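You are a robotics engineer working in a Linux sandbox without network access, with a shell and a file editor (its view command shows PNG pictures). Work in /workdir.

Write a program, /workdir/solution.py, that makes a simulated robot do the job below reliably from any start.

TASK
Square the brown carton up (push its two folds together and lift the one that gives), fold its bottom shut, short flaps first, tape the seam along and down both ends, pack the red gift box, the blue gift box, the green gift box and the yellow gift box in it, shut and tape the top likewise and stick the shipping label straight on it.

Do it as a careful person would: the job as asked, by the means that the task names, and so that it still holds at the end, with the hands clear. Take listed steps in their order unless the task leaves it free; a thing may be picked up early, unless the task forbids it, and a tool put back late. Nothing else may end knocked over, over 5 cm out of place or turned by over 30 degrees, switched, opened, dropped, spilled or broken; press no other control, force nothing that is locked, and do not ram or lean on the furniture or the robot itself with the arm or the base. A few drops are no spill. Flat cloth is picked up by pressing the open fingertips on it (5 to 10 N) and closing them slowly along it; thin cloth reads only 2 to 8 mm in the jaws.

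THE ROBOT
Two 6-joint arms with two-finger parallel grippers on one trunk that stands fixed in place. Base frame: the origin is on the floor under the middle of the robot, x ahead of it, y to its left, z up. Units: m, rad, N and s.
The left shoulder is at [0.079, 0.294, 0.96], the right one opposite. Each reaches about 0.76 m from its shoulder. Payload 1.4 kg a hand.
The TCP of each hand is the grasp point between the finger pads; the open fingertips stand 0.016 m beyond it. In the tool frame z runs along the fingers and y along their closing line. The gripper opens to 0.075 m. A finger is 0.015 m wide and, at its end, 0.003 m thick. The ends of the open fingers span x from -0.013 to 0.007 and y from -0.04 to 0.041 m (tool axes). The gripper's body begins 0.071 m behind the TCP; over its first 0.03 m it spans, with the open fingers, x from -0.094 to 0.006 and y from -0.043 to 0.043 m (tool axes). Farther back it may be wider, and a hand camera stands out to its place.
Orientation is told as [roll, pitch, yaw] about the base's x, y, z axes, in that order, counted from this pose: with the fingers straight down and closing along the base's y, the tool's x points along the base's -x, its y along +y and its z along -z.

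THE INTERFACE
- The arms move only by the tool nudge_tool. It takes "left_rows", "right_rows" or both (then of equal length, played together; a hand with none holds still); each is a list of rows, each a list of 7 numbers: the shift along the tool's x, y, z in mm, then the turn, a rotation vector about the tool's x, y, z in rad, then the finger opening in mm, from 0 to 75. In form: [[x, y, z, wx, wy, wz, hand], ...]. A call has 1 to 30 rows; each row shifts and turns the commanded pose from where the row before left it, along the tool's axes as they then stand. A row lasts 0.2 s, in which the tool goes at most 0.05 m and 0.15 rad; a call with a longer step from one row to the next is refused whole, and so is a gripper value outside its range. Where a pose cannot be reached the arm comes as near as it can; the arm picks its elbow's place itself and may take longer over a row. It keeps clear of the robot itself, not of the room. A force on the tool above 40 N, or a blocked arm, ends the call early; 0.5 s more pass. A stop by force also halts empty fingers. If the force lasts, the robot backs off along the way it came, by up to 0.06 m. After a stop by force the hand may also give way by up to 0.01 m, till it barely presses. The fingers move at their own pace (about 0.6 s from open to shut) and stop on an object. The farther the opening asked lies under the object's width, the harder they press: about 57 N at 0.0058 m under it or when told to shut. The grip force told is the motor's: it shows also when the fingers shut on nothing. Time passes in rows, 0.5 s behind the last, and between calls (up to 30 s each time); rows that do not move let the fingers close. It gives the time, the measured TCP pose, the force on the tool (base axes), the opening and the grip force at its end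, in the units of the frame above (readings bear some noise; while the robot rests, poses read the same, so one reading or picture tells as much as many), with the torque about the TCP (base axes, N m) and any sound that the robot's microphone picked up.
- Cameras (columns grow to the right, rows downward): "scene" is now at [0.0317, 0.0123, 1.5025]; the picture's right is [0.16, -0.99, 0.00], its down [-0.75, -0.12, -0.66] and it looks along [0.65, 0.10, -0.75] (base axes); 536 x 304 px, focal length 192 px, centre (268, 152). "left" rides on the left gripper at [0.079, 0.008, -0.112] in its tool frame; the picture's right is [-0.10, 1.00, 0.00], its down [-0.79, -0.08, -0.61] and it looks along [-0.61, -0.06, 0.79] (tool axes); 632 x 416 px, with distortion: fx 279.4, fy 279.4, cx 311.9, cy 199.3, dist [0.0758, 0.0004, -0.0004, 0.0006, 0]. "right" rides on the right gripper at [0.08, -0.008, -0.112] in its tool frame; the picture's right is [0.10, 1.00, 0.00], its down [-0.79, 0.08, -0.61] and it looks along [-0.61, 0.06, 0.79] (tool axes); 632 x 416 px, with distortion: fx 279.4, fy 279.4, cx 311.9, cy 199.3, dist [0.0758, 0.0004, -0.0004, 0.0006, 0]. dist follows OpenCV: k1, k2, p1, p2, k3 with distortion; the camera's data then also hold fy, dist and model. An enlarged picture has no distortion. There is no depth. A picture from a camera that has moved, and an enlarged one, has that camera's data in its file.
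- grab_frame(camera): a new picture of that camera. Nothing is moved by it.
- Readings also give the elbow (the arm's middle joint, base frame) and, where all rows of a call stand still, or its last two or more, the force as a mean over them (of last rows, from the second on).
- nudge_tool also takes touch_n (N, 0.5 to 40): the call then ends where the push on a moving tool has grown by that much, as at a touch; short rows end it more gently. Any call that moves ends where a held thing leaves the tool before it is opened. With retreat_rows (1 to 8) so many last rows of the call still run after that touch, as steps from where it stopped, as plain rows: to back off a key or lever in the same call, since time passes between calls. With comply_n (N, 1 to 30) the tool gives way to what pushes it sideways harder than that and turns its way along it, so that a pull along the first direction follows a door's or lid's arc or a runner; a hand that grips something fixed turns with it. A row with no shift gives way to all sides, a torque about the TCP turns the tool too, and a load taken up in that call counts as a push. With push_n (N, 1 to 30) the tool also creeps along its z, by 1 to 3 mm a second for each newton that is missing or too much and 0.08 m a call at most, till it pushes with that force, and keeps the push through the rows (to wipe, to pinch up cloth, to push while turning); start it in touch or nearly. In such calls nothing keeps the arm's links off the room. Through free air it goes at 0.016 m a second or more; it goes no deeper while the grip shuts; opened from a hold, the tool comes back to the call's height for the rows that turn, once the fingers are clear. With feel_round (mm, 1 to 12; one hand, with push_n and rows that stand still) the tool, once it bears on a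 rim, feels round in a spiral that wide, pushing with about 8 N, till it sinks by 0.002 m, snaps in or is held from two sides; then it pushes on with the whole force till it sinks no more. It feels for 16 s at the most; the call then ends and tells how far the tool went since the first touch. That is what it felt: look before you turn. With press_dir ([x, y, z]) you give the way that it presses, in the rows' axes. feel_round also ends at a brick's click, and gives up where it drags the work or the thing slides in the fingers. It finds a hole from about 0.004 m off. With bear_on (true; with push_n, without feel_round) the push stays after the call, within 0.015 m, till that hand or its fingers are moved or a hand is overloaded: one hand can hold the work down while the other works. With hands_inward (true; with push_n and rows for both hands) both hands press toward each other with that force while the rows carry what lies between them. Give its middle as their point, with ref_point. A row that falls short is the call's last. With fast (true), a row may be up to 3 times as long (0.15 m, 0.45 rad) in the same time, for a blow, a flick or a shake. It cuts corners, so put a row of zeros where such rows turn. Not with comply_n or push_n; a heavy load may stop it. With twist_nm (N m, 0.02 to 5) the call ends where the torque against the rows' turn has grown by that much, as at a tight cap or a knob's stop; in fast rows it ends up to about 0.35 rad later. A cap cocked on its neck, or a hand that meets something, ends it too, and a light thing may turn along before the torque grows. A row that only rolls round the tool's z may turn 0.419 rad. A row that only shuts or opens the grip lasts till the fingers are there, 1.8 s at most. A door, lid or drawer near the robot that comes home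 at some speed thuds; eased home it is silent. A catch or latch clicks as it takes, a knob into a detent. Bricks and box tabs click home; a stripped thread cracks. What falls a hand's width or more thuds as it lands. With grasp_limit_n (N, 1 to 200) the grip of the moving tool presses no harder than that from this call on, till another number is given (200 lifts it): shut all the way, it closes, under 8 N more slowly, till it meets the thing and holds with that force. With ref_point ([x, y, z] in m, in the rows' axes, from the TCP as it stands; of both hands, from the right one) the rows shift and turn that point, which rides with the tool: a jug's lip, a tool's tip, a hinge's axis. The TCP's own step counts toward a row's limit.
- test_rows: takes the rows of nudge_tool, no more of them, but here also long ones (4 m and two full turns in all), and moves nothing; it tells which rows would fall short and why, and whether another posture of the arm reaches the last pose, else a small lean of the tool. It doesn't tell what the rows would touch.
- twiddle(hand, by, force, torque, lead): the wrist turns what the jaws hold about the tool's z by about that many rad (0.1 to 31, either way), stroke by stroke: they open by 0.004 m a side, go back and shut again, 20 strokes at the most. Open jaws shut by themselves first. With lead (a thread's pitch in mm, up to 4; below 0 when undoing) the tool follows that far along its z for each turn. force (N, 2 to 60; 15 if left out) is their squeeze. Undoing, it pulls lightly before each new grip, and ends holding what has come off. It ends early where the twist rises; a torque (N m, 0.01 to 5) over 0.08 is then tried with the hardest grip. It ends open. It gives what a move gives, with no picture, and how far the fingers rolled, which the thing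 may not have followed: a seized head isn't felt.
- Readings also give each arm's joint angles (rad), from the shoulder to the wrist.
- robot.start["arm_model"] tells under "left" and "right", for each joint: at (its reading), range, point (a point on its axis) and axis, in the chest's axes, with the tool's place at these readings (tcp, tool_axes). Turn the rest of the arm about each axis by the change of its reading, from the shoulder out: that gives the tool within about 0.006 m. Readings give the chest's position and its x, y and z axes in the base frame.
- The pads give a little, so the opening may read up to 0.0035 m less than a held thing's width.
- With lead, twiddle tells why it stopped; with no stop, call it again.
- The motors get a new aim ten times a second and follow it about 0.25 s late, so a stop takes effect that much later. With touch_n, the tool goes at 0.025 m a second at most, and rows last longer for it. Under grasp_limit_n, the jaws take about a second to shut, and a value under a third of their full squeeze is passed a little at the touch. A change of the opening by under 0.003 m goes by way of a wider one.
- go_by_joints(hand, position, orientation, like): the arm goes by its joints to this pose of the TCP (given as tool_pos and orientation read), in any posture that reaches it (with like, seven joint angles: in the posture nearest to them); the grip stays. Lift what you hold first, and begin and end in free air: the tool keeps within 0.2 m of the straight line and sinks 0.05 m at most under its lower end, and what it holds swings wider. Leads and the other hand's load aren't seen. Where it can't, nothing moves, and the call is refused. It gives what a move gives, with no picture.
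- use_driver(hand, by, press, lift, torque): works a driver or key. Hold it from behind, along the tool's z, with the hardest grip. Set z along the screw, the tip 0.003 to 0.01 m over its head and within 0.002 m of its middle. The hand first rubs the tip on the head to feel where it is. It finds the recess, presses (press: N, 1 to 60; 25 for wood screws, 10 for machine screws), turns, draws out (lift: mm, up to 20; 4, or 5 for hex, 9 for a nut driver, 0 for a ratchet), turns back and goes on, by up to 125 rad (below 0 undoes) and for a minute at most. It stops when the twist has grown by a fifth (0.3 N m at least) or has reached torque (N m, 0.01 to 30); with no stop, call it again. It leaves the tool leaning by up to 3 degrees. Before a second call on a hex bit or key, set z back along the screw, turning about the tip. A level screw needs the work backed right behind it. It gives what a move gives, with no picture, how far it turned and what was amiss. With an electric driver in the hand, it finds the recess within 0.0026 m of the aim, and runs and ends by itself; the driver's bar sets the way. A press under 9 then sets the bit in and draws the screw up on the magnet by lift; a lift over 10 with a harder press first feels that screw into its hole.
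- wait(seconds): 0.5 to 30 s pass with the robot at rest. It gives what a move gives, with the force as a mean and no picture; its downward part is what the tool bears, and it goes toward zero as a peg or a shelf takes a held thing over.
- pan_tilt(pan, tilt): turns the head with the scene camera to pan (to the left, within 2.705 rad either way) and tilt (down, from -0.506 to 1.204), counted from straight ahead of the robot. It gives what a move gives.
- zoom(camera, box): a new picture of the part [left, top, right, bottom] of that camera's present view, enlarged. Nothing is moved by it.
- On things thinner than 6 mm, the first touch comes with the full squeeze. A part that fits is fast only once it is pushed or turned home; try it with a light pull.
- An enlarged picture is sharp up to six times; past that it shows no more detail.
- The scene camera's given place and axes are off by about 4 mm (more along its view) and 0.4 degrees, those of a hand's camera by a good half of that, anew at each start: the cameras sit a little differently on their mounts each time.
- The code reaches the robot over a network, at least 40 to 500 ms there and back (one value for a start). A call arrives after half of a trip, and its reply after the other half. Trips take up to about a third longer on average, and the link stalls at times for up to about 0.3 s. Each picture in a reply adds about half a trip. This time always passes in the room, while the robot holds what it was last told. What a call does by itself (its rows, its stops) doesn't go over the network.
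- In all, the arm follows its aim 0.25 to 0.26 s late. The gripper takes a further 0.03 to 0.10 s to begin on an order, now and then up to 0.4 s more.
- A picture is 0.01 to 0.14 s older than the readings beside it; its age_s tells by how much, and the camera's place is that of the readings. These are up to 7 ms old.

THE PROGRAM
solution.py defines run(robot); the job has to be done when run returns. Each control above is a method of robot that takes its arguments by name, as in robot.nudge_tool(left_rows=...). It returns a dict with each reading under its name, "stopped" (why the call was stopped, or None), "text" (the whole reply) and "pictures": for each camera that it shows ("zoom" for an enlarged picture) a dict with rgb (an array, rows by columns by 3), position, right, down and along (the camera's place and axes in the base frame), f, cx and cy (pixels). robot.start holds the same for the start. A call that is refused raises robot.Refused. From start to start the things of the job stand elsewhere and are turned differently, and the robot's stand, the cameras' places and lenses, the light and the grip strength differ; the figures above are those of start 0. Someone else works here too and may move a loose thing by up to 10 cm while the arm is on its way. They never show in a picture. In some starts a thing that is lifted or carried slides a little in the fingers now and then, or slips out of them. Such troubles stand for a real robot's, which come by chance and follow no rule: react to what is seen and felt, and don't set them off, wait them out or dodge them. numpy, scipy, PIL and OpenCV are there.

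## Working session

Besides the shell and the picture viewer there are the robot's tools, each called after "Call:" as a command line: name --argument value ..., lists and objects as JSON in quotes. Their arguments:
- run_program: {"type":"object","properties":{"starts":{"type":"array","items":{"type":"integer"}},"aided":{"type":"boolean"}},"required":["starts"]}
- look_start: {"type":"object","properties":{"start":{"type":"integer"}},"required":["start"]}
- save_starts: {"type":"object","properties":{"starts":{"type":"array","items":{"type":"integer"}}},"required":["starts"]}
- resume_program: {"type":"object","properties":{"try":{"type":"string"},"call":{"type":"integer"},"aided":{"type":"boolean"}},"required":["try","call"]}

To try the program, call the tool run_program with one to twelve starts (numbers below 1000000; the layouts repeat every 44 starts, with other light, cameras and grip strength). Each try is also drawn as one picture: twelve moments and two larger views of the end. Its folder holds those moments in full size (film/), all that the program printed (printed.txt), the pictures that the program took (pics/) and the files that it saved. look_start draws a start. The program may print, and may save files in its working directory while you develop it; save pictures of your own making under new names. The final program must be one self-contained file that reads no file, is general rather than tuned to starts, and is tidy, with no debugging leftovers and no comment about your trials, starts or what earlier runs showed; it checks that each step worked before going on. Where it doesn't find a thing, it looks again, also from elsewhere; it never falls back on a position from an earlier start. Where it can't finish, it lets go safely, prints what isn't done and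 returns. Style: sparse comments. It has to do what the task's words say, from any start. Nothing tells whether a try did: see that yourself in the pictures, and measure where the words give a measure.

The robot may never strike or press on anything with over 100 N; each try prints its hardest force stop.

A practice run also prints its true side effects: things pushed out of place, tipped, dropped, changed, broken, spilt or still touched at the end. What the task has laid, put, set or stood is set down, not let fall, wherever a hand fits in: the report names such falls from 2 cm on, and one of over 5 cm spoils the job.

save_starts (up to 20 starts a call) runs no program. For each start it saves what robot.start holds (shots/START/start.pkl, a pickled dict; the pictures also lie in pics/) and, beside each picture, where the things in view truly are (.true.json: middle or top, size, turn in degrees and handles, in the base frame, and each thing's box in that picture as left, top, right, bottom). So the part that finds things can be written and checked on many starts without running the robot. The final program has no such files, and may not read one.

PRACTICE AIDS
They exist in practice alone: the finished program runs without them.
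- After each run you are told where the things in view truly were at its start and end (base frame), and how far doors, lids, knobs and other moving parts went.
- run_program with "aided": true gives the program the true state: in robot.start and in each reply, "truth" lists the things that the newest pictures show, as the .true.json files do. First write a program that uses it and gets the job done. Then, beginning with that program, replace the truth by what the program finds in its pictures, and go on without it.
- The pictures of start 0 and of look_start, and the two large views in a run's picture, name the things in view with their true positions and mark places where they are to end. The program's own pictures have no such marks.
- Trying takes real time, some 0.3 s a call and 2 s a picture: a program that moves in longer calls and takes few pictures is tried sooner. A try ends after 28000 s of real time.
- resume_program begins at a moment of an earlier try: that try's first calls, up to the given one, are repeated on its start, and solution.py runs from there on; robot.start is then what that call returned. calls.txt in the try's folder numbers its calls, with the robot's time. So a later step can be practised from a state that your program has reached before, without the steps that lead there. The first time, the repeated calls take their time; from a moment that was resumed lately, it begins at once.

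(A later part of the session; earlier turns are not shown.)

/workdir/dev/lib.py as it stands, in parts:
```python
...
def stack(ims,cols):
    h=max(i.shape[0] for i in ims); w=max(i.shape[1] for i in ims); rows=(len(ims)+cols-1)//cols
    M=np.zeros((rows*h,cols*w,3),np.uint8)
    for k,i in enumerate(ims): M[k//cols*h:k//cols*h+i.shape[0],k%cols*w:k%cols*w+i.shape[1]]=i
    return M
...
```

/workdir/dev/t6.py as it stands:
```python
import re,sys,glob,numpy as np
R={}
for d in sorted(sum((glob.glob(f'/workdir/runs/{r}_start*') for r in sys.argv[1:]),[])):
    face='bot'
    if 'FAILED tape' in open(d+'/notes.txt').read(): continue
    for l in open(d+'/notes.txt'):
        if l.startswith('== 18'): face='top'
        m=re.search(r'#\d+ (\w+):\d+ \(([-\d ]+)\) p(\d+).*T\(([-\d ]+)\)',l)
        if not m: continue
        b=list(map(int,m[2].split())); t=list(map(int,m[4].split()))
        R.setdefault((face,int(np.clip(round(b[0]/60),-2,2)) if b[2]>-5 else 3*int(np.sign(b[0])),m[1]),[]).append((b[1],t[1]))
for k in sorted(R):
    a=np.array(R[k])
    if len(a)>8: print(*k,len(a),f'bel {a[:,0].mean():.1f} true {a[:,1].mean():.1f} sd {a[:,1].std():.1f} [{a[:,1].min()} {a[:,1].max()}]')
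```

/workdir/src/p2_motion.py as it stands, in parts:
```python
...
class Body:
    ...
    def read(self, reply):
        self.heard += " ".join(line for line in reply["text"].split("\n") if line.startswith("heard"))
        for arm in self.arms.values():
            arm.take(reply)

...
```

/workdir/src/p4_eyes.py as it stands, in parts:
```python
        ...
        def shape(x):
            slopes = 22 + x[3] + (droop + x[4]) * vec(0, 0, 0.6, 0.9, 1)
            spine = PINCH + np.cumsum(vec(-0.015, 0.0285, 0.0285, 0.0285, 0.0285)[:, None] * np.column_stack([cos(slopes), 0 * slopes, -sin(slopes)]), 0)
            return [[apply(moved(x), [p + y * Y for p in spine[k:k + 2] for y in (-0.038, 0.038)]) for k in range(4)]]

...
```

```bash
cd /workdir && cat src/p5_job.py; cat src/p7_fold.py
```

```text
# ---------------------------------------------------------------- the bench

PARK = both(lambda s: pose([0.33, 0.36 * SIDE[s], 1.17], rot(Y, -60) @ DOWN))
WORK_AREA = np.concatenate([grid((-0.122, 0.122), (-0.185, 0.185), 0.03), grid((-0.03, 0.06), (-0.27, -0.185), 0.03)])


class Bench(Body):
    """The robot with what it knows of the things on the table."""

    def __init__(self, robot):
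        super().__init__(robot)
        self.eyes = Eyes(robot, self)
        self.flat = self.box = self.gun = self.home = self.label = self.place = self.picked_at = None
        self.gun_out = self.label_out = False
        self.gifts, self.leaflet, self.last_seen = {}, [], np.eye(4)
        self.upper, self.lower, self.opening, self.skew = OPEN, OPEN, 0, 0

    def carton(self):
        return [apply(self.flat, FLAT_BLOCK)] if self.box is None else list(apply(self.box, carton_parts(self.upper, self.lower)))

    def fittings(self):
        return [*apply(self.gun, GUN_BLOCKS), apply(self.label, FEEDER), *self.leaflet]

    def things(self, but=None):
        return self.fittings() + [apply(T, GIFT_BLOCK) for colour, T in self.gifts.items() if colour != but]

    def park(self, *sides):
        away = {s: PARK[s] for s in sides or [s for s, arm in self.arms.items() if not arm.push.any()] if apart(self.arms[s].goal, PARK[s])[0] > 0.03}
        if away:
            self.hop(TABLE + (0.15 if self.box is None else 0.3), **away)

    def find(self, name, finder, colour, z, size, last=None):
        """Looks where a thing was, then at each patch of its colour, then again with the head turned."""
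        found = None if last is None else finder(self.eyes.zoom(last[:3, 3], size))
        for pan in (0, 0.45, -0.45):
            if found is None:
                self.park()
                self.eyes.face(pan)
                spots = [p for p in (blob.mean(0) for blob in self.eyes.scene.blobs(colour, z)) if near_robot(p)]
                found = next((T for p in spots[:6] if (T := finder(self.eyes.zoom(p, size))) is not None), None)
                if pan:
                    self.eyes.face()
        if found is None:
            raise Trouble(f"the {name} is not to be seen")
        return found

    def find_flat(self):
        self.flat = self.find("carton", flat_in, "card", TABLE, 0.23, self.flat)
        return self.flat

    def find_gun(self):
        finder = lambda view: any_gun_in(view, self.carton()) if self.gun_out else gun_in(view)
        self.gun = self.find("tape gun", finder, "red", GUN_HEIGHT, 0.21, self.gun)
        if self.home is None or not self.gun_out and apart(self.gun, self.home)[0] > 0.035:
            self.home = self.gun

    def find_label(self):
        self.label = self.find("label", label_in, "paper", LABEL_HEIGHT, 0.1, self.label)

    def find_gift(self, colour):
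        finder = lambda view: gift_in(view, colour, where=lambda T: room(T[None, :3, 3], apply(self.gun, GUN_BLOCKS)) > 0.01)
        self.gifts[colour] = self.find(colour + " gift box", finder, "whole " + colour, TABLE + 0.016, 0.07, self.gifts.get(colour))
        return self.gifts[colour]

    def update_gifts(self):
        """One that is hidden keeps its place until its own turn comes."""
        self.park()
        for colour in self.gifts:
            with contextlib.suppress(Trouble):
                self.find_gift(colour)

    def find_tube(self):
        self.park()
        self.flat, self.opening = self.find("carton", lambda view: tube_in(view, self.flat), "card", TABLE + 0.06, 0.27, shifted(self.flat, 0.06 * Z))
        self.box = self.flat @ lying(self.opening) if self.opening > 12 else None

    def find_box(self, *other_ways, hands_free=True):
        finder = lambda view: carton_in(view, [self.box, *other_ways], self.upper, self.lower)
        found = finder(self.eyes.zoom(self.carton(), 0.03)) or finder(self.eyes.zoom(self.carton(), 0.13))
        if found is None and hands_free:
            found = self.find("carton", finder, "card", self.box[2, 3], 0.27)
        if found is not None:
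            self.box, self.upper = found[0], np.where(self.upper < 60, found[1], self.upper)
        return found is not None

    def confirm_box(self):
        """A last look, with the hands already near."""
        found = carton_in(self.eyes.zoom(self.carton(), 0.1), [self.box], self.upper, self.lower)
        if found is not None and not within(found[0], self.box, 0.016, 8):
            raise Trouble("the carton is no longer where it was")

    def agrees(self, seen, T):
        """Whether a hand's camera sees a thing where the head's did. A greater difference passes when it shows twice running."""
        again, self.last_seen = within(seen, self.last_seen, 0.006, 4), seen
        return within(seen, T, 0.035, 12) if again else within(seen, T, 0.018, 8)

    def survey(self):
        self.find_flat()
        self.flat = self.eyes.calibrate_head(self.eyes.zoom(apply(self.flat, FLAT)), self.flat)
        for arm, other in ((self.left, self.right), (self.right, self.left)):
            if not any(self.calibrate(arm, other) for _ in range(3)):
                raise Trouble(f"the {arm.side} hand's camera does not agree with the head's")
        self.find_gun()
        self.find_label()
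        for colour in COLOURS:
            self.find_gift(colour)
        self.leaflet = leaflet_in(self.eyes.scene, self.things() + self.carton())
        self.front, self.wall = table_edges_in(self.eyes.scene, np.array([T[:3, 3] for T in self.gifts.values()]))
        self.choose_place()

    def calibrate(self, arm, other):
        flat, views = self.flat, []
        for T in viewpoints(arm, flat[:3, 3], arm_balls(other.side, other.at, 75)):
            self.swing(**{arm.side: T}, rest=2)
            views.append(self.eyes.look(arm.side))
        self.park(arm.side)
        return apart(flat, self.find_flat())[0] < 0.004 and self.eyes.calibrate_arm(arm, views, flat)

    def choose_place(self):
        """Where the carton is opened. The gun counts for little here, as it can be laid aside."""
        def cost(T):
            lack = lambda blocks, wanted: 10 * max(0, wanted - room(apply(T, WORK_AREA), blocks))
            return (1.5 * abs(T[0, 3] - 0.42) + abs(T[1, 3] + 0.07) + min(0.095, lack(apply(self.gun, GUN_BLOCKS), 0.025))
                    + max(lack([apply(self.label, FEEDER)], 0.025), lack(self.leaflet, 0.05)))

        self.place = min((level(x, y, TABLE, 0) for x in np.arange(0.37, 0.44, 0.01) for y in np.arange(-0.09, 0.1, 0.01)), key=cost)


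# ---------------------------------------------------------------- folding

LYING, BOTTOM_UP, UPRIGHT = TABLE + vec(0.0785, 0.121, 0.0475)
LONG_FLAP = {"left": 1, "right": 3}
EDGE_HOLD = {"left": -0.03, "right": 0.082}
FLAP_PITCH = {"left": -4, "right": -22}


class Folder(Packer):
    def flat_stroke(self):
        """The shifts and the twist toward the work place, or those of them that must come first to clear the other things."""
        whole = vec(*(self.place - self.flat)[:2, 3], np.clip(-yaw_of(self.flat), -45, 45))
        shares, face = np.linspace(0, 1, 9)[:, None] ** [1, 1, 1.5], grid(*FLAT_BLOCK[[0, -1], :2].T, 0.01)

        def clearance(parts):
            way = whole * np.concatenate([shares * parts, parts + shares * np.subtract(1, parts)])
            return min(0.015, room(np.concatenate([apply(slid(self.flat, x), face) for x in way]), self.things())) + 0.004 * all(parts)

        return whole * max(itertools.product((1, 0), repeat=3), key=clearance)

    def bring_flat(self):
        for slack in np.linspace(0.9, 1.9, 9):
            self.park()
            flat = self.find_flat()
            if within(flat, self.place, 0.012 * slack, 4 * slack):
                return
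            shift, (twist,) = np.split(self.flat_stroke(), [2])

            def hand(side, s, up=0.0):
                frame = level(*(flat[:2, 3] + s * shift), TABLE + 0.011 + up, twist * (s ** 1.5 - 0.5))
                spot = apply(frame, 0.095 * SIDE[side] * Y)
                return self.arms[side].eased(resting(spot, rot(X, -20 * SIDE[side]) @ rot(Y, np.interp(spot[0], (0.33, 0.55), (0, -35))) @ DOWN))

            self.hop(TABLE + 0.15, **both(lambda side: hand(side, 0, 0.025)), jaw=0)
            self.move(**both(lambda side: hand(side, 0)), speed=0.04, push=both(lambda side: -2 * Z))
            shares = np.linspace(0, 1, 3 + int(norm(shift) / 0.03 + abs(twist) / 15))[1:]
            self.rub(3, **both(lambda side: [shifted(hand(side, s), self.arms[side].miss * [1, 1, 0]) for s in shares]), speed=0.04)
            self.move(**both(lambda side: hand(side, 1, 0.03)), speed=0.06)
            self.flat = slid(flat, (*shift, twist))
        raise Trouble("the flat carton does not slide to the work place")

    def stop(self, y, z):
        return self.flat @ tip([0, y, z], rot(X, -35) @ DOWN)

    def lifter(self, y, z):
        return self.flat @ tip([0, y, z], rot(X, 30) @ DOWN)

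    def raise_fold(self, force):
        """The left hand stands against one fold; the right pushes the other toward it and lifts it."""
        F, R, stop, lifter = self.flat, self.flat[:3, :3], self.stop, self.lifter
        felt = lambda: [apply(inv(F), arm.end) for arm in (self.left, self.right)]

        def lift(angles, speed):
            pushes = np.interp(angles, (7, 20, 40, 60, 80), (force, 0.74 * force, 9, 4, 1))
            self.move(left=self.left.goal, right=[lifter(fold + 0.148 * (1 - cos(a)), 0.001 + 0.135 * sin(a)) for a in angles], speed=speed,
                      push={"left": [R @ vec(0, -0.7 * f * cos(a), -12) for f, a in zip(pushes, angles)],
                            "right": [R @ rot(X, -a) @ vec(0, f, 1.5) for f, a in zip(pushes, angles)]})
            return norm(self.right.miss) < 0.035

        self.hop(TABLE + 0.15, left=stop(0.203, 0.025), right=lifter(-0.207, 0.025), jaw={"left": 0, "right": 11}, exact=True)
        self.move(left=stop(0.203, 0), right=lifter(-0.207, 0.002), speed=0.03, push=both(lambda side: -2 * Z), rest=1)
        (_, _, left_z), (_, _, right_z) = felt()
        self.move(left=[stop(0.2, left_z + 0.003), stop(0.186, left_z + 0.002)], right=[lifter(y, right_z) for y in (-0.203, -0.194)],
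                  speed=0.02, push={"left": [0 * Y, R @ -Y], "right": [0 * Y, R @ Y]}, rest=1)
        self.move(left=stop(felt()[0][1], left_z), push={"left": R @ vec(0, -2, -12)})
        self.move(left=self.left.goal, right=[lifter(-0.194, right_z)] * 5, rest=2,
                  push={"left": R @ vec(0, -4, -12), "right": [R @ vec(0, f, -1) for f in range(3, 8)]})
        fold = felt()[1][1]
        self.move(left=self.left.goal, right=[lifter(fold, right_z)] * 6,
                  push={"left": [R @ vec(0, -0.7 * f, -12) for f in np.linspace(9, force, 6)], "right": [R @ vec(0, f, -1) for f in np.linspace(9, force, 6)]})
        return norm(self.right.miss) < 0.025 and lift((7, 12, 20), 0.025) and lift((30, 40, 50, 60), 0.04) and lift((70, 80, 91), 0.05)

    def raise_again(self):
        """The same for a carton that has sprung back part of the way."""
        arc = lambda a, back=0.0, up=0.0: self.lifter(-0.021 - 0.15 * cos(a) - back, 0.004 + 0.15 * sin(a) + up)
        self.hop(TABLE + 0.2, left=self.stop(0.193, 0.04), right=arc(self.opening, 0.015, 0.04), jaw={"left": 0, "right": 44}, exact=True)
        self.move(left=[self.stop(0.191, 0)] * 2, right=arc(self.opening, 0.015), speed=0.03, push={"left": [0 * Z, -10 * Z]})
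        self.move(right=[arc(a) for a in np.linspace(self.opening, 94, 7)] + [arc(94, up=-0.015)], speed=0.03, rest=1)
        return norm(self.right.miss) < 0.035

    def overbend(self):
        """Leans the walls over the other way, so that they spring back to square. Pressing down keeps their foot from sliding."""
        wall = lambda a: self.lifter(*(vec(0, -0.037, 0.003) + rot(X, -a) @ vec(0, -0.135, -0.003))[1:])
        top = lambda a, up=0.0: self.stop(0.023 - 0.147 * cos(a), 0.007 + 0.147 * sin(a) + up)
        way_round = [self.left.eased(self.stop(y, z), 0.03) for y, z in ((0.2, 0.025), (0.215, 0.06), (0.28, 0.11), (0.28, 0.19))]
        self.move(left=way_round, right=self.right.goal, push={"right": -4 * Z})
        self.move(left=top(118, 0.045), right=[wall(a) for a in (100, 110, 116)], jaw={"left": 0, "right": 11}, push={"right": [-2 * Z, 0 * Z]})
        self.move(left=[top(118), top(125)], speed=0.04)
        self.move(right=self.lifter(-0.14, 0.14))
        self.move(left=[top(135), top(142)], speed=0.04, rest=20)
        self.move(left=[top(a) for a in (135, 125, 115, 105)] + [top(105, 0.04)], speed=0.06)

    def square(self):
        for force in (21, 24, 26, 19, 26, 24):
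            self.find_tube()
            if self.opening > 72 and self.box[1, 3] > 0.095:
                self.push_box("left", 0, self.box[1, 3] - 0.06, 0.006)
                self.find_tube()
            if self.opening > 72:
                self.find_box()
                return
            if self.box is None:
                self.bring_flat()
                self.clear_gifts()
            if self.raise_fold(force) if self.box is None else self.raise_again():
                self.overbend()
            else:
                self.move(**both(lambda side: shifted(self.arms[side].goal, vec(0, 0.02 * SIDE[side], 0.05))), speed=0.06)
            self.box = self.flat @ lying(90)
        raise Trouble("the carton does not open")

    def facing(self, axis):
        """A level frame in the carton's middle whose y runs leftward along this axis of the carton."""
        x, y, _ = self.box[:3, axis] * np.sign(self.box[1, axis])
        return level(*self.box[:3, 3], deg(np.arctan2(y, x)) - 90)

    def push_box(self, side, axis, distance, height):
        s, frame = SIDE[side], shifted(self.facing(axis), (TABLE - self.box[2, 3]) * Z)
        pusher = lambda d, up=0.0: frame @ tip([0, s * (HALF[axis] + 0.008 - d), height + up], rot(X, -35 * s) @ DOWN)
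        self.hop(TABLE + 0.17, **{side: [pusher(-0.02, 0.07), pusher(-0.02, 0.025)]}, jaw=0, exact=True)
        self.move(**{side: [pusher(-0.015), pusher(distance)]}, speed=0.03)
        self.move(**{side: pusher(distance - 0.03, 0.03)}, speed=0.05)
        self.box, self.flat = (shifted(T, -s * distance * frame[:3, 1]) for T in (self.box, self.flat))
        self.park()

    def roll(self, axis, yaw, leftmost=0.04):
        """Holds the carton by two walls, tips it forward by a quarter turn and sets it down with this axis at the given yaw."""
        B, start = self.box, self.facing(axis)
        corners = apply(inv(start), np.concatenate(self.carton()))
        end = level(self.place[0, 3], min(self.place[1, 3] + 0.05, leftmost), 0, yaw - 90)

        def frame(angle, up):
            T = blend(start, end, angle / 90) @ pose(R=rot(Y, angle))
            return shifted(T, (TABLE + up - apply(T, corners)[:, 2].min()) * Z)

        def hand(side, style, angle, up=0.0, out=0.003):
            (lean, swing), s = style, SIDE[side]
            d = rot(Y, -swing - max(0, angle - sweep)) @ -Z
            return frame(angle, up) @ tip(s * (HALF[axis] + BOARD + out) * Y, axes(sin(lean) * d - cos(lean) * s * Y, d))

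        def hands(angles, **where):
            return both(lambda s: [hand(s, styles[s][1], a, **where) for a in angles])

        def carry(angles, up, force, **options):
            self.move(**hands(angles, up=up), push=both(lambda s: [-force * SIDE[s] * frame(a, 0)[:3, 1] for a in angles]), **options)
            return (self.right.miss - self.left.miss)[1] < 0.035

        def ease(side, style):
            poses = [hand(side, style, a) for a in (30, 60, sweep)] + [hand(side, style, a, out=o) for a in (0, 90) for o in (0, 0.03)]
            free = room(np.concatenate([hand_balls(side, T, 55) for T in poses[3:]]), self.things())
            return min(0.2, self.arms[side].margin(*poses), 12 * free) - abs(style[0] - 35) / 150, style

        # Where the wrists cannot turn all the way, the carton turns the rest between the fingertips as it is set down.
        for sweep in (90, 84, 78, 72, 66):
            styles = both(lambda s: max(ease(s, style) for style in itertools.product((28, 35, 40), range(30, 76, 5))))
            if min(styles.values())[0] > 0.05:
                break
        clear = lambda angle, up: both(lambda s: [self.arms[s].eased(T, 0.06) for u in up for T in hands([angle], up=u, out=0.04)[s]])
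        self.swing(**clear(0, (0.09, 0) if self.left.goal[2, 3] > 1 else (0,)), jaw=55)
        self.move(**hands([0]), speed=0.04)
        if not carry([0], 0, 12, rest=2):
            raise Trouble("the carton is not between the hands")
        held = carry(np.linspace(0, sweep, 10), 0.018, 12, speed=0.08, spin=22)
        carry([sweep], 0, 8, speed=0.03)
        carry([90], -0.004, 4, speed=0.03, rest=2)
        self.move(**hands([90]), rest=1)
        self.move(**clear(90, (0,)), speed=0.05)
        self.box = frame(90, 0) @ inv(start) @ B
        self.box[:3, :3] = end[:3, :3] @ np.round(end[:3, :3].T @ self.box[:3, :3])
        self.find_box(*[] if held else [B])
        if abs(self.box[2, 2] - B[2, 2]) < 0.5:
            raise Trouble("the carton has slipped out of the hands")

    def turn_bottom_up(self):
        if self.box[2, 2] < 0.5:
            self.roll(0, 90)

    def turn_over(self):
        if self.upper.min() == 90:
            if self.box[2, 2] > 0.5:
                self.roll(1, 95)
            if self.box[2, 2] > -0.5:
                self.roll(1, 105, 0.08)
            self.box, self.upper, self.lower = self.box @ pose(R=rot(Y, 180)), OPEN, SHUT
        self.park()
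        self.find_box()

    def turn_box(self, goal):
        """Turns and slides the carton by a long flap. As that yields sideways, it is drawn along itself where possible."""
        for slack in (1, 1.5, 2, 2):
            start = self.box
            if within(start, goal, 0.012 * slack, 4 * slack):
                return
            hinge = pose([0, HALF[1] + BOARD / 2, HINGE[1]], rot(X, self.upper[LONG_FLAP["left"]]))
            hold, above = (hinge @ tip([0, 0, FLAP + up], rot(Y, -38) @ DOWN) for up in (-0.024, 0.03))
            ways = np.array([start[:3, 0], goal[:3, 0]])
            first, last = ways * np.linalg.lstsq(ways.T, (goal - start)[:3, 3:], rcond=0.3)[0]
            path = [blend(shifted(start, first), shifted(goal, -last), s) for s in np.linspace(0, 1, 9)] + [goal]
            self.hop((start @ above)[2, 3], right=start @ above, jaw=45, exact=True)
            self.confirm_box()
            self.move(right=start @ hold, speed=0.05, exact=True)
            self.grip("right", 0)
            self.move(right=[T @ hold for T in path], speed=0.06, spin=20, exact=True)
            self.box = goal
            self.grip("right", 45)
            self.move(right=goal @ above)
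            self.park()
            self.find_box()

    def turn_across(self):
        self.turn_box(level(np.clip(self.front + 0.06, 0.38, 0.41), 0.055, self.box[2, 3], 90))

    def turn_along(self):
        self.turn_box(level(0.382, -0.01, BOTTOM_UP, 17) if self.box[2, 3] > LYING else level(0.407, 0, UPRIGHT, 21))

    def crease_short_flaps(self, most):
        self.park()
        self.find_box()
        B = slid(self.box, (0, 0, -90))

        def hands(angles, off=0.006):
            return both(lambda s: [self.arms[s].eased(B @ tip(
                vec(0, SIDE[s] * 0.1118, HINGE[0]) + rot(X, SIDE[s] * a) @ vec(0, SIDE[s] * off, 0.055),
                axes(rot(X, -SIDE[s] * np.interp(a, (0, 60, 135), (50, 40, 20))) @ -Z, SIDE[s] * Y)), 0.03) for a in angles])

        self.swing(**hands([0], 0.06), jaw=0)
        self.confirm_box()
        self.move(**hands([0], 0.02), speed=0.08)
        self.move(**hands([0, 15, 30, 45]), speed=0.04)
        self.move(**hands(np.linspace(60, most, 7)), speed=0.05, rest=40)
        self.move(**hands([125, 100, 75, 55]), speed=0.08)
        self.move(**both(lambda s: self.arms[s].eased(shifted(self.arms[s].goal, vec(0, 0.08 * SIDE[s], 0.06)))))
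        self.upper = np.maximum(self.upper, (78, -90, 78, -90))
        self.park()
        self.find_box()

    def on_flap(self, side, inward, up, tilt=45, along=0.0):
        s = SIDE[side]
        return self.arms[side].eased(self.box @ tip([along, s * (0.0767 - inward), HINGE[1] + up], rot(X, -s * tilt) @ rot(Y, FLAP_PITCH[side]) @ DOWN))

    def beside_flap(self, side):
        return self.on_flap(side, -0.04, 0.1, 60, EDGE_HOLD[side])

    def on_edge(self, side, angle, up=0.0):
        return self.on_flap(side, FLAP * sin(angle) + 0.014, FLAP * cos(angle) + up, 60, EDGE_HOLD[side])

    def fold_long_flap(self, side, end, rest=0):
        """Leads a long flap over by pressing on its edge, which also keeps the carton from sliding."""
        def push(angle):
            down = min(9.0, 4 / max(sin(angle), 0.01))
            return self.box[:3, :3] @ vec(0, -SIDE[side] * (4 - down * sin(angle)) / cos(angle), -down)

        arm, start = self.arms[side], self.upper[LONG_FLAP[side]]
        if not arm.push.any():
            self.move(**{side: self.on_edge(side, start, 0.018)})
            self.move(**{side: self.on_edge(side, start)}, speed=0.03, push={side: push(start) * Z})
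        angles = np.linspace(start, end, 2 + int(abs(end - start) / 10))[1:]
        self.move(**{side: [self.on_edge(side, a) for a in angles]}, speed=0.03, push={side: [push(a) for a in angles]}, rest=rest)
        if not -0.02 < arm.miss[2] < 0.017:
            raise Trouble("a long flap does not fold")
        self.bend(side, end)

    def bend(self, side, angle):
        self.upper = np.where(np.arange(4) == LONG_FLAP[side], angle, self.upper)

    def crease_long_flap(self, side):
        self.fold_long_flap(side, 87, rest=20)
        self.move(**{side: [self.on_edge(side, 65), self.on_edge(side, 45, 0.015)]}, speed=0.08)
        self.bend(side, 48)

    def start_long_flap(self):
        """The left fingers lie across both short flaps and keep them down until the right long flap is over them."""
        R = rot(Z, np.clip(23 - yaw_of(self.box), 0, 10)) @ rot(Y, -38) @ rot(Z, 180) @ DOWN
        bar = lambda y, up: self.box @ tip([0.056, y, HINGE[0] - 0.012 + up], R)
        self.swing(left=bar(0.02, 0.115), right=self.beside_flap("right"), jaw=0, exact=True)
        self.confirm_box()
        self.move(left=[bar(0.02, 0.035), bar(0.032, 0)], speed=0.04, exact=True)
        self.fold_long_flap("right", 42)
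        self.move(left=[bar(0.026, 0.035), bar(0.026, 0.115)], speed=0.06)
        self.swing(left=[self.on_flap("left", -0.04, 0.11, 10), self.beside_flap("left")])

    def straddle(self, up):
        return self.left.eased(self.box @ resting([-0.005, 0, HINGE[1] + 0.002 + up], rot(Z, -45) @ rot(Y, -50) @ DOWN))

    def hold_shut(self):
        """Presses both long flaps down with the open left fingers, which stay there."""
        self.swing(left=self.straddle(0.07), jaw=75)
        self.move(left=self.straddle(0), speed=0.04, push={"left": -10 * Z}, rest=2)

    def shut_again(self):
        """Long flaps that no tape holds yet spring up when they are let go."""
        view = self.eyes.zoom(self.carton(), 0.08)
        self.upper = max(SHUT, SPRUNG, key=lambda upper: fit_on_table(view, {"card": carton_parts(upper, self.lower)}, self.box, (30, 16, 8, 4))[1])
        self.find_box()
        if self.upper.min() < 90:
            self.fold_long_flaps()
        else:
            self.hold_shut()

    def fold_long_flaps(self):
        if self.upper[LONG_FLAP["right"]] < 35:
            self.start_long_flap()
        else:
            self.swing(**both(self.beside_flap), jaw=0)
        self.crease_long_flap("right")
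        self.move(right=self.on_flap("right", 0.04, 0.06, along=0.055), speed=0.08)
        self.move(right=[self.on_flap("right", *at, along=0.055) for at in ((0.037, 0.03), (0.043, 0.005))], speed=0.04, push={"right": [-2 * Z, -7 * Z]})
        self.upper = np.maximum(self.upper, (90, -90, 90, 90))
        self.find_box(hands_free=False)
        self.crease_long_flap("left")
        self.hold_shut()
        self.swing(right=[self.on_flap("right", 0, 0.06), self.on_flap("right", -0.1, 0.06)])
        self.upper = SHUT
        self.park("right")
        if not self.find_box(hands_free=False) or abs(self.left.miss[2]) > 0.012:
            raise Trouble("the flaps do not lie flat")
```

```bash
cd /workdir && cat dev/x13.py; echo ------; cat dev/x7.py dev/x15.py; echo -----; cat dev/debug.py; cat dev/mk.sh; cat runs/087_start192/printed.txt; sed -n 495,560p runs/087_start192/calls.txt | cut -c1-170
```

```text
RUN,CALL,STEP='082_start207',419,12
def load_state(start):
    import glob
    for f in glob.glob(f'/workdir/runs/{RUN}/state_*.pkl'):
        k,c,job=_U(open(f,'rb')).load()
        if k==STEP: break
    SPY.calls=CALL
    with open(f'/workdir/runs/{RUN}/moves.pkl','rb') as h:
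        while (m:=pickle.load(h))['call']<CALL: pass
    for s,a in job.arms.items(): a.__dict__.update(m['arms'][s])
    return k,job
UPTO=13; TRIES=1
def _told(f):
    def g(job,c):
        def tell(w):
            job.eyes.zoom(job.gifts[c][:3,3],.15); g=SPY.truth.get(c+' gift box')
            note('  ## gift',w,fm(job.gifts[c][:3,3]),g and (fm(g['centre']),g['yaw'],g['tilt']))
        r=f(job,c)
        if r: tell('after')
        return r
    return g
Packer.lay_flat=_told(Packer.lay_flat)
------
def after(job): pass
_ag=Bench.agrees
def ag(job,seen,T):
    r=_ag(job,seen,T); note('  ## agrees',r,round(apart(seen,T)[0]*1000),round(apart(seen,T)[1]),fm(T[:3,3])); return r
Bench.agrees=ag
-----


# ================================================================ development only
import pickle, os, inspect, copy, time as _time
np.set_printoptions(precision=4, suppress=True, linewidth=170)
def note(*a):
    with open('notes.txt', 'a') as f: print(*a, file=f)
def dump(name, o):
    with open(name, 'ab') as f: pickle.dump(o, f)
def fm(v, k=1000): return '(' + ' '.join(f'{x * k:.0f}' for x in v) + ')'
def caller():
    skip = {'hop', 'open_slowly', 'rub', 'carry', 'lift', 'send', 'move', 'swing', 'settle', 'grip', 'caller', 'call', '_send', '_view', 'look', 'zoom', 'view', '<lambda>', '<dictcomp>', 'both'}
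    f = inspect.currentframe()
    while f.f_code.co_name in skip: f = f.f_back
    return f'{f.f_code.co_name}:{f.f_lineno}'
def true_box(truth):
    T = {t['name'].replace('brown carton', '').strip(): t for t in truth}
    W = dict(left=vec(-.1118, 0, 0), right=vec(.1118, 0, 0), front=vec(0, .0767, 0), back=vec(0, -.0767, 0))
    P, Q = [], []
    for n, w in W.items():
        k = '' if n == 'front' else n + ' wall'
        if k in T: P.append(w); Q.append(T[k]['centre'])
        for e, s in (('top', 1), ('bottom', -1)):
            if f'{n} {e} flap' in T: P.append(w + s * Z * (.042 if w[0] else .0455)); Q.append(T[f'{n} {e} flap']['pivot'])
    if len(P) < 3: return None
    P, Q = np.array(P), np.array(Q)
    if np.linalg.svd(P - P.mean(0))[1][1] < .01: return None
    R = Rotation.align_vectors(Q - Q.mean(0), P - P.mean(0))[0].as_matrix()
    return pose(Q.mean(0) - R @ P.mean(0), R)
def brief(truth):
    B = true_box(truth); T = {t['name'].replace('brown carton ', ''): t for t in truth}
    o = '' if B is None else f'B{fm(B[:3, 3])} y{wrap(yaw_of(B) - 30, 180) + 30 if abs(B[2, 0]) < .7 else wrap(deg(np.arctan2(B[1, 2], B[0, 2])), 180):.0f} t{deg(np.arccos(np.clip(B[2, 2], -1, 1))):.0f}'
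    w = [T[k]['now'] for k in ('left wall', 'right wall') if k in T]
    if w: o += f' w{w[0]:.0f}'
    for e in ('bottom', 'top'):
        a = [T.get(f'{n} {e} flap') for n in ('left', 'right', 'front', 'back')]
        if any(t and abs(t['now']) > 2 for t in a): o += f' {e[0]}[' + ' '.join(f"{t['now']:.0f}" if t else '-' for t in a) + ']'
    return o
class Spy:
    def __init__(s, robot):
        s._r = robot; s.start = robot.start; s.Refused = robot.Refused; s.last = robot.start; s.calls = 0; s.time = robot.start.get('time', 0)
    def __getattr__(s, n):
        def call(**k):
            r = getattr(s._r, n)(**k); s.calls += 1; s.last = r; s.time = r.get('time', s.time)
            for l in r['text'].split('\n') if n in ('nudge_tool', 'wait') else ():
                if l and not l.startswith(('time', 'left_', 'right_', 'chest', 'head', 'left joints allow', 'right joints allow', 'stops so far', 'heard')): note('   >', l[:200])
            return r
        return call
    truth = property(lambda s: {t['name']: t for t in s.last.get('truth', [])})
SPY = None
def spy(robot):
    global SPY
    SPY = Spy(robot); return SPY
class _P(pickle.Pickler):
    def persistent_id(s, o):
        if o is SPY: return 'SPY'
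        if isinstance(o, type) and globals().get(o.__name__) is o and o.__name__ != 'Rotation': return o.__name__
class _U(pickle.Unpickler):
    def persistent_load(s, n): return globals()[n]
def save_state(job, k):
    r = SPY.wait(seconds=0.5)
    with open(f"state_{r['time']:.2f}_{r['left_tool_pos'][0]:.3f}.pkl", 'wb') as f: _P(f).dump((k, SPY.calls, job))
def load_state(start):
    import glob
    f = sorted(glob.glob(f"/workdir/runs/*/state_*.pkl"), key=lambda f: (round(abs(float(f[:-4].split('_')[-2]) - start['time']) + 50 * abs(float(f[:-4].split('_')[-1]) - start['left_tool_pos'][0]), 2), -os.path.getmtime(f)))[0]
    k, SPY.calls, job = _U(open(f, 'rb')).load(); note('resumed', f, start['time'])
    return k, job
def run(robot, upto=99):
    robot = spy(robot)
    first, job = load_state(robot.start) if robot.start['time'] > 1 else (0, Job(robot))
    first = FIRST or first
    for k, (name, step) in list(enumerate(job.steps()))[first:UPTO]:
        if k > first: save_state(job, k)
        note(f'== {k} {name} @{SPY.calls} {SPY.time:.0f}s')
        def noted():
            try: step()
            except Exception as e:
                import traceback
                note('FAILED', name, repr(e), ' '.join(f'{f.name}:{f.lineno}' for f in traceback.extract_tb(e.__traceback__)[1:])); job.eyes.zoom(vec(.43, 0, .8), .25); raise
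        if not job.attempt(name, noted, TRIES): job.attempt("let go", job.withdraw, 1); print('GAVE UP at', k); return
    if UPTO > first: save_state(job, min(UPTO, len(job.steps())))
    note(f'== end @{SPY.calls} {SPY.time:.0f}s'); after(job)
TRIES = 3
UPTO, FIRST = 99, 0
def after(job): pass
def _patch():
    send, view = Body.send, Eyes.view
    def _send(self, rows, **o):
        ok = send(self, rows, **o); out = []
        for s in rows:
            a = self.arms[s]
            out.append(f"{s[0]}{fm(a.end)} e{fm(a.end - apply(a.goal, a.push_at))} F{fm(a.force, 1)} w{a.width:.0f}")
        t = SPY.last.get('truth', []); c = caller()
        if self.right.weight > 3 and 'right' in rows and ('roller' in c or c.startswith(('inch', 'press_t'))):
            G = inv(self.seam()) @ self.right.at @ inv(self.hold); g, s = true_gun(t), true_seam(t)
            out = [f"{fm(apply(G, ROLLER))} p{deg(np.arctan2(-G[2, 0], -G[0, 0])):.0f} d{fm(self.drag, 10)} T" + (fm(apply(inv(s) @ g, ROLLER)) if g is not None and s is not None else '')]
        if c.startswith('stow') and (B := true_box(t)) is not None:
            F = level(*B[:2, 3], .763, wrap(yaw_of(B) + 90, 180) - 90)
            out += [k['name'][0] + fm(apply(inv(F), k['centre'])) + f"t{k['tilt']}" for k in t if k['name'].endswith('gift box') and not k['name'].startswith('goal') and norm((k['centre'] - B[:3, 3])[:2]) < .13]
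        h = [l[7:] for l in SPY.last['text'].split('\n') if l.startswith('heard')]
        note(f' #{SPY.calls} {c}', ' '.join(out), brief(t), *h)
        dump('moves.pkl', dict(call=SPY.calls, time=SPY.time, by=caller(), arms={s: dict(a.__dict__) for s, a in self.arms.items()}, truth=SPY.last.get('truth', []), rows=rows))
        return ok
    def _view(self, picture, camera):
        v = view(self, picture, camera)
        dump('views.pkl', dict(call=SPY.calls, by=caller(), camera=camera, picture=picture, white=self.white[camera], T=v.T, hidden=np.packbits(v.hidden), arms={s: dict(a.__dict__) for s, a in self.body.arms.items()}, truth=SPY.last.get('truth', [])))
        return v
    Body.send, Eyes.view = _send, _view
_patch()
def after(job): job.eyes.look('left')
_fb=Bench.find_box
def fb(s,*a,**k):
    ok=_fb(s,*a,**k); T=true_box(SPY.last.get('truth',[]))
    note('   box',ok,fm(s.box[:3,3]),f'{yaw_of(s.box):.0f} ',fm(s.upper,1) if ok else '','|',brief(SPY.last.get('truth',[]))); return ok
Bench.find_box=fb
_f=Bench.find
def ff(s,name,*a,**k):
    T=_f(s,name,*a,**k)
    if isinstance(T,np.ndarray): note('   found',name,fm(T[:3,3]),f'{yaw_of(T):.0f}')
    return T
Bench.find=ff
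def true_gun(truth):
    g={t['name']:t for t in truth}.get('red tape gun')
    if g:
        c=np.array(g['centre']); z=vec(sin(g['yaw'])*sin(g['tilt']),-cos(g['yaw'])*sin(g['tilt']),cos(g['tilt']))
        d=c-g['handles'][0]; up=deg(np.arcsin(d[2]/norm(d)))-10.8*sin(g['tilt']); x=vec(cos(g['yaw'])*cos(up),sin(g['yaw'])*cos(up),sin(up))
        side=unit(np.cross(x,Z)); k=np.clip(cos(g['tilt'])/cos(up),-1,1)
        return pose(c,axes(side*np.sqrt(1-k*k)+np.cross(side,x)*k,x))
def true_seam(truth):
    B=true_box(truth)
    return None if B is None else level(*B[:2,3],B[2,3]+.04725,wrap(yaw_of(B)-30,180)+210)
_sg=Taper.see_gun
def sg(s):
    _sg(s); s.eyes.look('right'); note('   hold',fm(apply(s.hold,FINGERTIP)),f'{deg(np.arctan2(s.hold[0,2],-s.hold[2,2])):.0f}')
Taper.see_gun=sg
_pl=Labeller.press_label
def pl(job):
    try: _pl(job)
    finally:
        job.eyes.look(); l=SPY.truth.get('shipping label'); S=true_seam(SPY.last.get('truth',[]))
        if l and S is not None: note('  ## label',fm(apply(inv(S),l['centre'])),'yaw',round(wrap(l['yaw']+90-yaw_of(S),180)),l['tilt'],l['foot_top_z'])
Labeller.press_label=pl
_ft=Bench.find_tube
def ft(s): _ft(s); note('   tube',fm(s.flat[:3,3]),f'{yaw_of(s.flat):.0f} open {s.opening:.0f} |',brief(SPY.last.get('truth',[])))
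Bench.find_tube=ft
_take = Arm.take
def _take2(s, r): _take(s, r); s.force = np.array(r[s.side + "_wrist_force"])
Arm.take = _take2
#!/bin/bash
# mk.sh extra files...: builds solution.py
cd /workdir; cat src/p*.py dev/debug.py "$@" > solution.py
Could not tape the top: the tape gun is not to be seen.
Could not tape the top: a long flap does not fold.
Could not tape the top: a long flap does not fold.
Could not tape the top: a long flap does not fold.
Not done: tape the top; lay the tape gun down after the top; lay the label on; press the label down; put the tape gun back
495 1013.4 s zoom
496 1017.2 s nudge_tool
497 1017.3 s grab_frame
498 1019.4 s nudge_tool
499 1021.5 s nudge_tool
500 1022.9 s nudge_tool
501 1024.3 s nudge_tool
502 1025.9 s nudge_tool
503 1028.3 s nudge_tool
504 1033.6 s nudge_tool
505 1037.0 s nudge_tool
506 1037.8 s go_by_joints
507 1038.6 s go_by_joints
508 1038.7 s grab_frame
509 1043.5 s nudge_tool
510 1043.6 s zoom
511 1044.7 s pan_tilt
512 1044.7 s grab_frame
513 1044.8 s zoom
514 1046.2 s pan_tilt
515 1046.3 s grab_frame
516 1046.4 s zoom
517 1046.5 s zoom
518 1047.9 s pan_tilt
519 1048.0 s grab_frame
520 1049.4 s pan_tilt
521 1049.5 s grab_frame
522 1049.6 s zoom
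523 1051.0 s pan_tilt
524 1051.0 s grab_frame
525 1052.7 s nudge_tool
526 1053.8 s nudge_tool
527 1055.6 s nudge_tool
528 1060.2 s nudge_tool
529 1060.3 s zoom
530 1061.4 s zoom
531 1061.6 s zoom
532 1065.5 s nudge_tool
533 1067.4 s nudge_tool
534 1068.8 s nudge_tool
535 1075.0 s nudge_tool
536 1076.2 s nudge_tool
537 1077.6 s nudge_tool
538 1079.3 s nudge_tool
539 1084.0 s nudge_tool
540 1084.0 s zoom
541 1084.3 s zoom
542 1084.6 s zoom
543 1088.5 s nudge_tool
544 1090.2 s nudge_tool
545 1091.4 s nudge_tool
546 1097.6 s nudge_tool
547 1098.8 s nudge_tool
548 1100.2 s nudge_tool
549 1102.0 s nudge_tool
550 1106.8 s nudge_tool
551 1106.9 s zoom
552 1107.2 s zoom
553 1107.5 s zoom
554 1111.3 s nudge_tool
555 1113.3 s nudge_tool
556 1114.5 s nudge_tool
557 1120.7 s nudge_tool
558 1121.9 s nudge_tool
559 1123.2 s nudge_tool
560 1125.0 s nudge_tool
```

```bash
cd /workdir && sed -n 165,215p src/p3_vision.py; cat /tmp/t6.py; cat dev/st.py; cat dev/lib.py | head -30; grep -n "def hop" -A22 src/p2_motion.py; grep -n "def room" -A12 src/p*.py; grep -n "def blend" -A6 src/p1*.py
```

```text
# ---------------------------------------------------------------- shapes

BOARD, FLAP = 0.0035, 0.0755
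HALF = vec(0.11, 0.075)
HINGE = (0.042, 0.0455)
GIFT = vec(0.08, 0.056, 0.032)
GIFT_BLOCK = block(-GIFT / 2, GIFT / 2)
COLOURS = ("red", "blue", "green", "yellow")
LABEL = block((-0.057, -0.038, 0), (0.057, 0.038, 0))
LABEL_HEIGHT, PINCH = TABLE + 0.075, vec(-0.042, 0, 0)
FEEDER = block((-0.057, -0.06, -0.075), (0.085, 0.06, 0))
GUN_HEIGHT = TABLE + 0.029
ROLL, ROLLER, GRASP = vec(0.037, 0.0085, 0.024), vec(0.1415, -0.0505, 0), vec(-0.04, -0.018, 0)
ROLLER_RADIUS = 0.0125
HANDLE = block((-0.151, -0.0285, -0.0135), (-0.023, -0.0075, 0.0135))
GUN = {"red": [HANDLE], "card": [drum(*ROLL[:2], 0.054, -ROLL[2], ROLL[2])]}
TAPE_RUN = np.array([[x, y, z] for x, y in ((0.085, 0.005), (0.133, -0.059), (0.15, -0.045)) for z in (-ROLL[2], ROLL[2])])
GUN_WITH_TAPE = {**GUN, "tape": GUN["card"] + [drum(*ROLLER[:2], ROLLER_RADIUS, -ROLL[2], ROLL[2]), TAPE_RUN]}
GUN_ON_SIDE = {"red": [HANDLE * [1, 1, 1.22]], "card": GUN_WITH_TAPE["tape"]}
GUN_SHELL = np.concatenate([HANDLE, *GUN_WITH_TAPE["tape"][:2]]) * [1, 1, 1.15]
GUN_BLOCKS = np.array([HANDLE, block((-0.03, -0.046, -0.029), (0.091, 0.063, 0.029)), block((0.09, -0.063, -0.029), (0.155, -0.02, 0.029))])
FLAT_BLOCK = block((-0.122, -0.185, 0), (0.122, 0.185, 0.03))
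OPEN, SPRUNG, SHUT = vec(0, 0, 0, 0), vec(89, 52, 89, 52), vec(90, 90, 90, 90)


def carton_parts(upper=OPEN, lower=OPEN, corner=90):
    """Four walls, four upper and four lower flaps, each in the order +x, +y, -x, -y. The seam runs along x."""
    slant = HALF[1] * vec(cos(corner), sin(corner), 0)
    walls, flaps = [], {1: [], -1: []}
    for k, (middle, along) in enumerate(((HALF[0] * X, slant), (slant, -X), (-HALF[0] * X, -slant), (-slant, X))):
        frame, half, hinge = pose(middle, axes(Z, along)) @ pose(-BOARD / 2 * Y), HALF[1 - k % 2], HINGE[k % 2]
        walls.append(apply(frame, block((-half, -BOARD / 2, -hinge), (half, BOARD / 2, hinge))))
        for end, angles in ((1, upper), (-1, lower)):
            flap = block((0.003 - half, -BOARD / 2, 0), (half - 0.003, BOARD / 2, end * FLAP))
            flaps[end].append(apply(frame @ pose(end * hinge * Z, rot(X, -end * angles[k])), flap))
    return np.array(walls + flaps[1] + flaps[-1])


def gun_rolled(angle):
    """The gun as it rests on the level 0 when it is rolled about its handle by this angle."""
    rests = [pose(-(GUN_SHELL @ R[2]).min() * Z, R) for R in (rot(Y, pitch) @ rot(X, angle) for pitch in range(-30, 11))]
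    return min(rests, key=lambda T: apply(T, 0.015 * X)[2])


def lying(angle):
    """The pose of the carton, opened by this angle, in the frame of the flat one."""
    return pose([0, 0.072 - HALF[1] * cos(angle), BOARD + HALF[1] * sin(angle)], axes(-X, Y))


def sheet(half, y0, z0, y1, z1):
    return np.array([[x, y, z] for x in (-half, half) for y, z in ((y0, z0), (y1, z1))]) / 1000
exec(open('/workdir/dev/st.py').read())
import time
def pic(f):
    j=json.load(open(f[:-4]+'.json')); j['rgb']=cv2.imread(f)[...,::-1]; return j
d='/workdir/runs/087_start192/pics/'
w=white_of(pic(d+'577_scene.png')['rgb']); ims=[]
for n in (566,569,570,575,582,583,584):
    v=View(pic(d+f'{n}_zoom.png'),w); t=time.time()
    _b=best
    def best(f,l):
        f=sorted(f,key=lambda a:-a[1]); print([(round(float(s),2),round(yaw_of(T)),round(deg(np.arcsin(-T[2,0]))),round(deg(np.arctan2(*T[2,1:3])))) for T,s in f[:5]]); return f[0][0]
    T=leaning_gun_in(v); best=_b
    print(n,apply(T,GRASP),round(time.time()-t,1)); ims.append(draw(v,sum(placed(GUN_WITH_TAPE,T),[]),1))
cv2.imwrite('/tmp/a.png',stack(ims[:6],3))
exec(open('/workdir/dev/c1.py').read())
import glob
class _U(pickle.Unpickler):
    def persistent_load(s,n): return globals().get(n)
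def state(run,step):
    for f in glob.glob(f'/workdir/runs/{run}/state_*.pkl'):
        k,c,j=_U(open(f,'rb')).load()
        if k==step: return j
import glob,pickle,json,os,sys
for _f in sorted(glob.glob('/workdir/src/p*.py')): exec(compile(open(_f).read(),_f,'exec'))
np.set_printoptions(precision=4, suppress=True, linewidth=170)
def stack(ims,cols):
    h=max(i.shape[0] for i in ims); w=max(i.shape[1] for i in ims); rows=(len(ims)+cols-1)//cols
    M=np.zeros((rows*h,cols*w,3),np.uint8)
    for k,i in enumerate(ims): M[k//cols*h:k//cols*h+i.shape[0],k%cols*w:k%cols*w+i.shape[1]]=i
    return M
def loadall(f):
    out=[]
    with open(f,'rb') as h:
        while True:
            try: out.append(pickle.load(h))
            except EOFError: return out
def truth0(n):
    T={}
    for f in glob.glob(f'/workdir/shots/{n}/pics/*.true.json'):
        for t in json.load(open(f))['things']: T[t['name']]=t
    return T
def draw(v,parts=None,k=1,text=None,hid=True):
    im=np.clip(v.rgb[...,::-1],0,255).astype(np.uint8).copy()
    if hid: im[(v.hidden>0)&(cv2.erode(v.hidden,None)==0)]=(255,0,255)
    im=cv2.resize(im,None,fx=k,fy=k,interpolation=cv2.INTER_CUBIC if k>1 else cv2.INTER_AREA)
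    if parts is not None:
        for p in v.outline(parts)[2]: cv2.circle(im,tuple(np.round(p*k-.5).astype(int).tolist()),1,(0,255,0),-1)
    if text: cv2.putText(im,text,(3,12),0,.42,(0,0,0),3); cv2.putText(im,text,(3,12),0,.42,(0,255,255),1)
    return im
def show(ims,cols): cv2.imwrite('/workdir/m.png',stack(ims,cols))
218:    def hop(self, height, left=None, right=None, **options):
219-        """Free travel by way of a height."""
220-        ways = {s: [self.arms[s].eased(raised(T, height)) for T in (self.arms[s].goal, p[0])] + p for s, p in as_paths(left, right).items()}
221-        return self.swing(**ways, **options)
222-
223-    def settle(self, side, tolerance=0.002):
224-        arm, goal = self.arms[side], self.arms[side].goal
225-        for gain in (0, 0.8):
226-            if norm(arm.miss) > tolerance:
227-                arm.lead = np.clip((arm.joints(goal) - arm.q) / 0.003, -1, 1)
228-                beyond = shifted(goal, -gain * np.clip(arm.miss, -0.007, 0.007))
229-                self.send({side: [arm.row(beyond, arm.push) for _ in range(3)] + [arm.row(goal, arm.push, relax=True)]})
230-
231-    def grip(self, side, jaw, **options):
232-        self.arms[side].jaw = float(jaw)
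233-        self.send({side: [[0.0] * 6 + [float(jaw)]] * 3}, **options)
234-        return self.arms[side].width
235-
236-    def open_slowly(self, side, jaws):
237-        self.arms[side].jaw = float(jaws[-1])
238-        self.send({side: [[0.0] * 6 + [float(jaw)] for jaw in jaws]})
src/p1_geometry.py:208:def room(spheres, blocks):
src/p1_geometry.py-209-    """The least distance from spheres or points to blocks."""
src/p1_geometry.py-210-    least = 1.0
src/p1_geometry.py-211-    for corners in blocks:
src/p1_geometry.py-212-        edges = corners[[4, 2, 1]] - corners[0]
src/p1_geometry.py-213-        size = norm(edges, axis=1)
src/p1_geometry.py-214-        d = abs((spheres[:, :3] - corners.mean(0)) @ (edges.T / size)) - size / 2
src/p1_geometry.py-215-        least = min(least, np.min(norm(np.maximum(d, 0), axis=1) + np.minimum(d.max(1), 0) - spheres[:, 3:].sum(1)))
src/p1_geometry.py-216-    return least
src/p1_geometry.py-217-
--
src/p8z_label.py:9:    def room_at_label(self, tilt, blocks):
src/p8z_label.py-10-        return min(room(arm_balls("right", self.pinch(self.label, tilt, back, 0.008), 40), blocks) for back in (0, 0.04))
src/p8z_label.py-11-
src/p8z_label.py-12-    def take_label(self):
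src/p8z_label.py-13-        def margin(tilt):
src/p8z_label.py-14-            return self.right.margin(*(pinch(T, tilt, back) for back in (-0.004, 0.04)))
src/p8z_label.py-15-
src/p8z_label.py-16-        def ease(tilt):
src/p8z_label.py-17-            return min(self.room_at_label(tilt, [*self.carton(), *apply(self.gun, GUN_BLOCKS)]) - 0.012, margin(tilt) / 10 - 0.01, 0)
src/p8z_label.py-18-
src/p8z_label.py-19-        self.find_label()
src/p8z_label.py-20-        T, pinch = self.label, self.pinch
src/p8z_label.py-21-        # The fingers come in askew only where the arm cannot line up with the label.
110:def blend(A, B, s):
111-    return pose(A[:3, 3] + s * (B[:3, 3] - A[:3, 3]), A[:3, :3] @ turn(turn_of(A[:3, :3].T @ B[:3, :3]) * s))
112-
113-
114-def block(low, high):
115-    return np.array(list(itertools.product(*zip(low, high))), float)
116-
```

```bash
cd /workdir && ls runs/087_start192 runs/087_start192/film; ls runs/087_start192/pics | grep png | tail -32 | tr '\n' ' '
```

```text
runs/087_start192:
calls.txt
film
film.png
pics
printed.txt
solution.py

runs/087_start192/film:
00_0s.png
01_45s.png
02_92s.png
03_126s.png
04_211s.png
05_340s.png
06_470s.png
07_617s.png
08_767s.png
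09_953s.png
10_1048s.png
11_1130s.png
488_zoom.png 490_zoom.png 498_zoom.png 502_zoom.png 514_zoom.png 525_zoom.png 526_zoom.png 528_right.png 537_right.png 547_zoom.png 548_zoom.png 550_right.png 561_right.png 563_zoom.png 565_scene.png 566_zoom.png 568_scene.png 569_zoom.png 570_zoom.png 572_scene.png 574_scene.png 575_zoom.png 577_scene.png 582_zoom.png 583_zoom.png 584_zoom.png 593_zoom.png 594_zoom.png 595_zoom.png 605_zoom.png 606_zoom.png 607_zoom.png 
```

```bash
cd /workdir && rm -f /tmp/a.png && python3 - <<'E'
exec(open('/workdir/dev/lib.py').read())
d='runs/087_start192/'
a=cv2.imread(d+'film/11_1130s.png'); print(a.shape)
ims=[cv2.resize(a,(632,int(a.shape[0]*632/a.shape[1]))),cv2.imread(d+'pics/561_right.png'),cv2.imread(d+'pics/582_zoom.png'),cv2.imread(d+'pics/584_zoom.png')]
cv2.imwrite('/tmp/a.png',stack(ims,2))
E
```

```text
(400, 640, 3)
```

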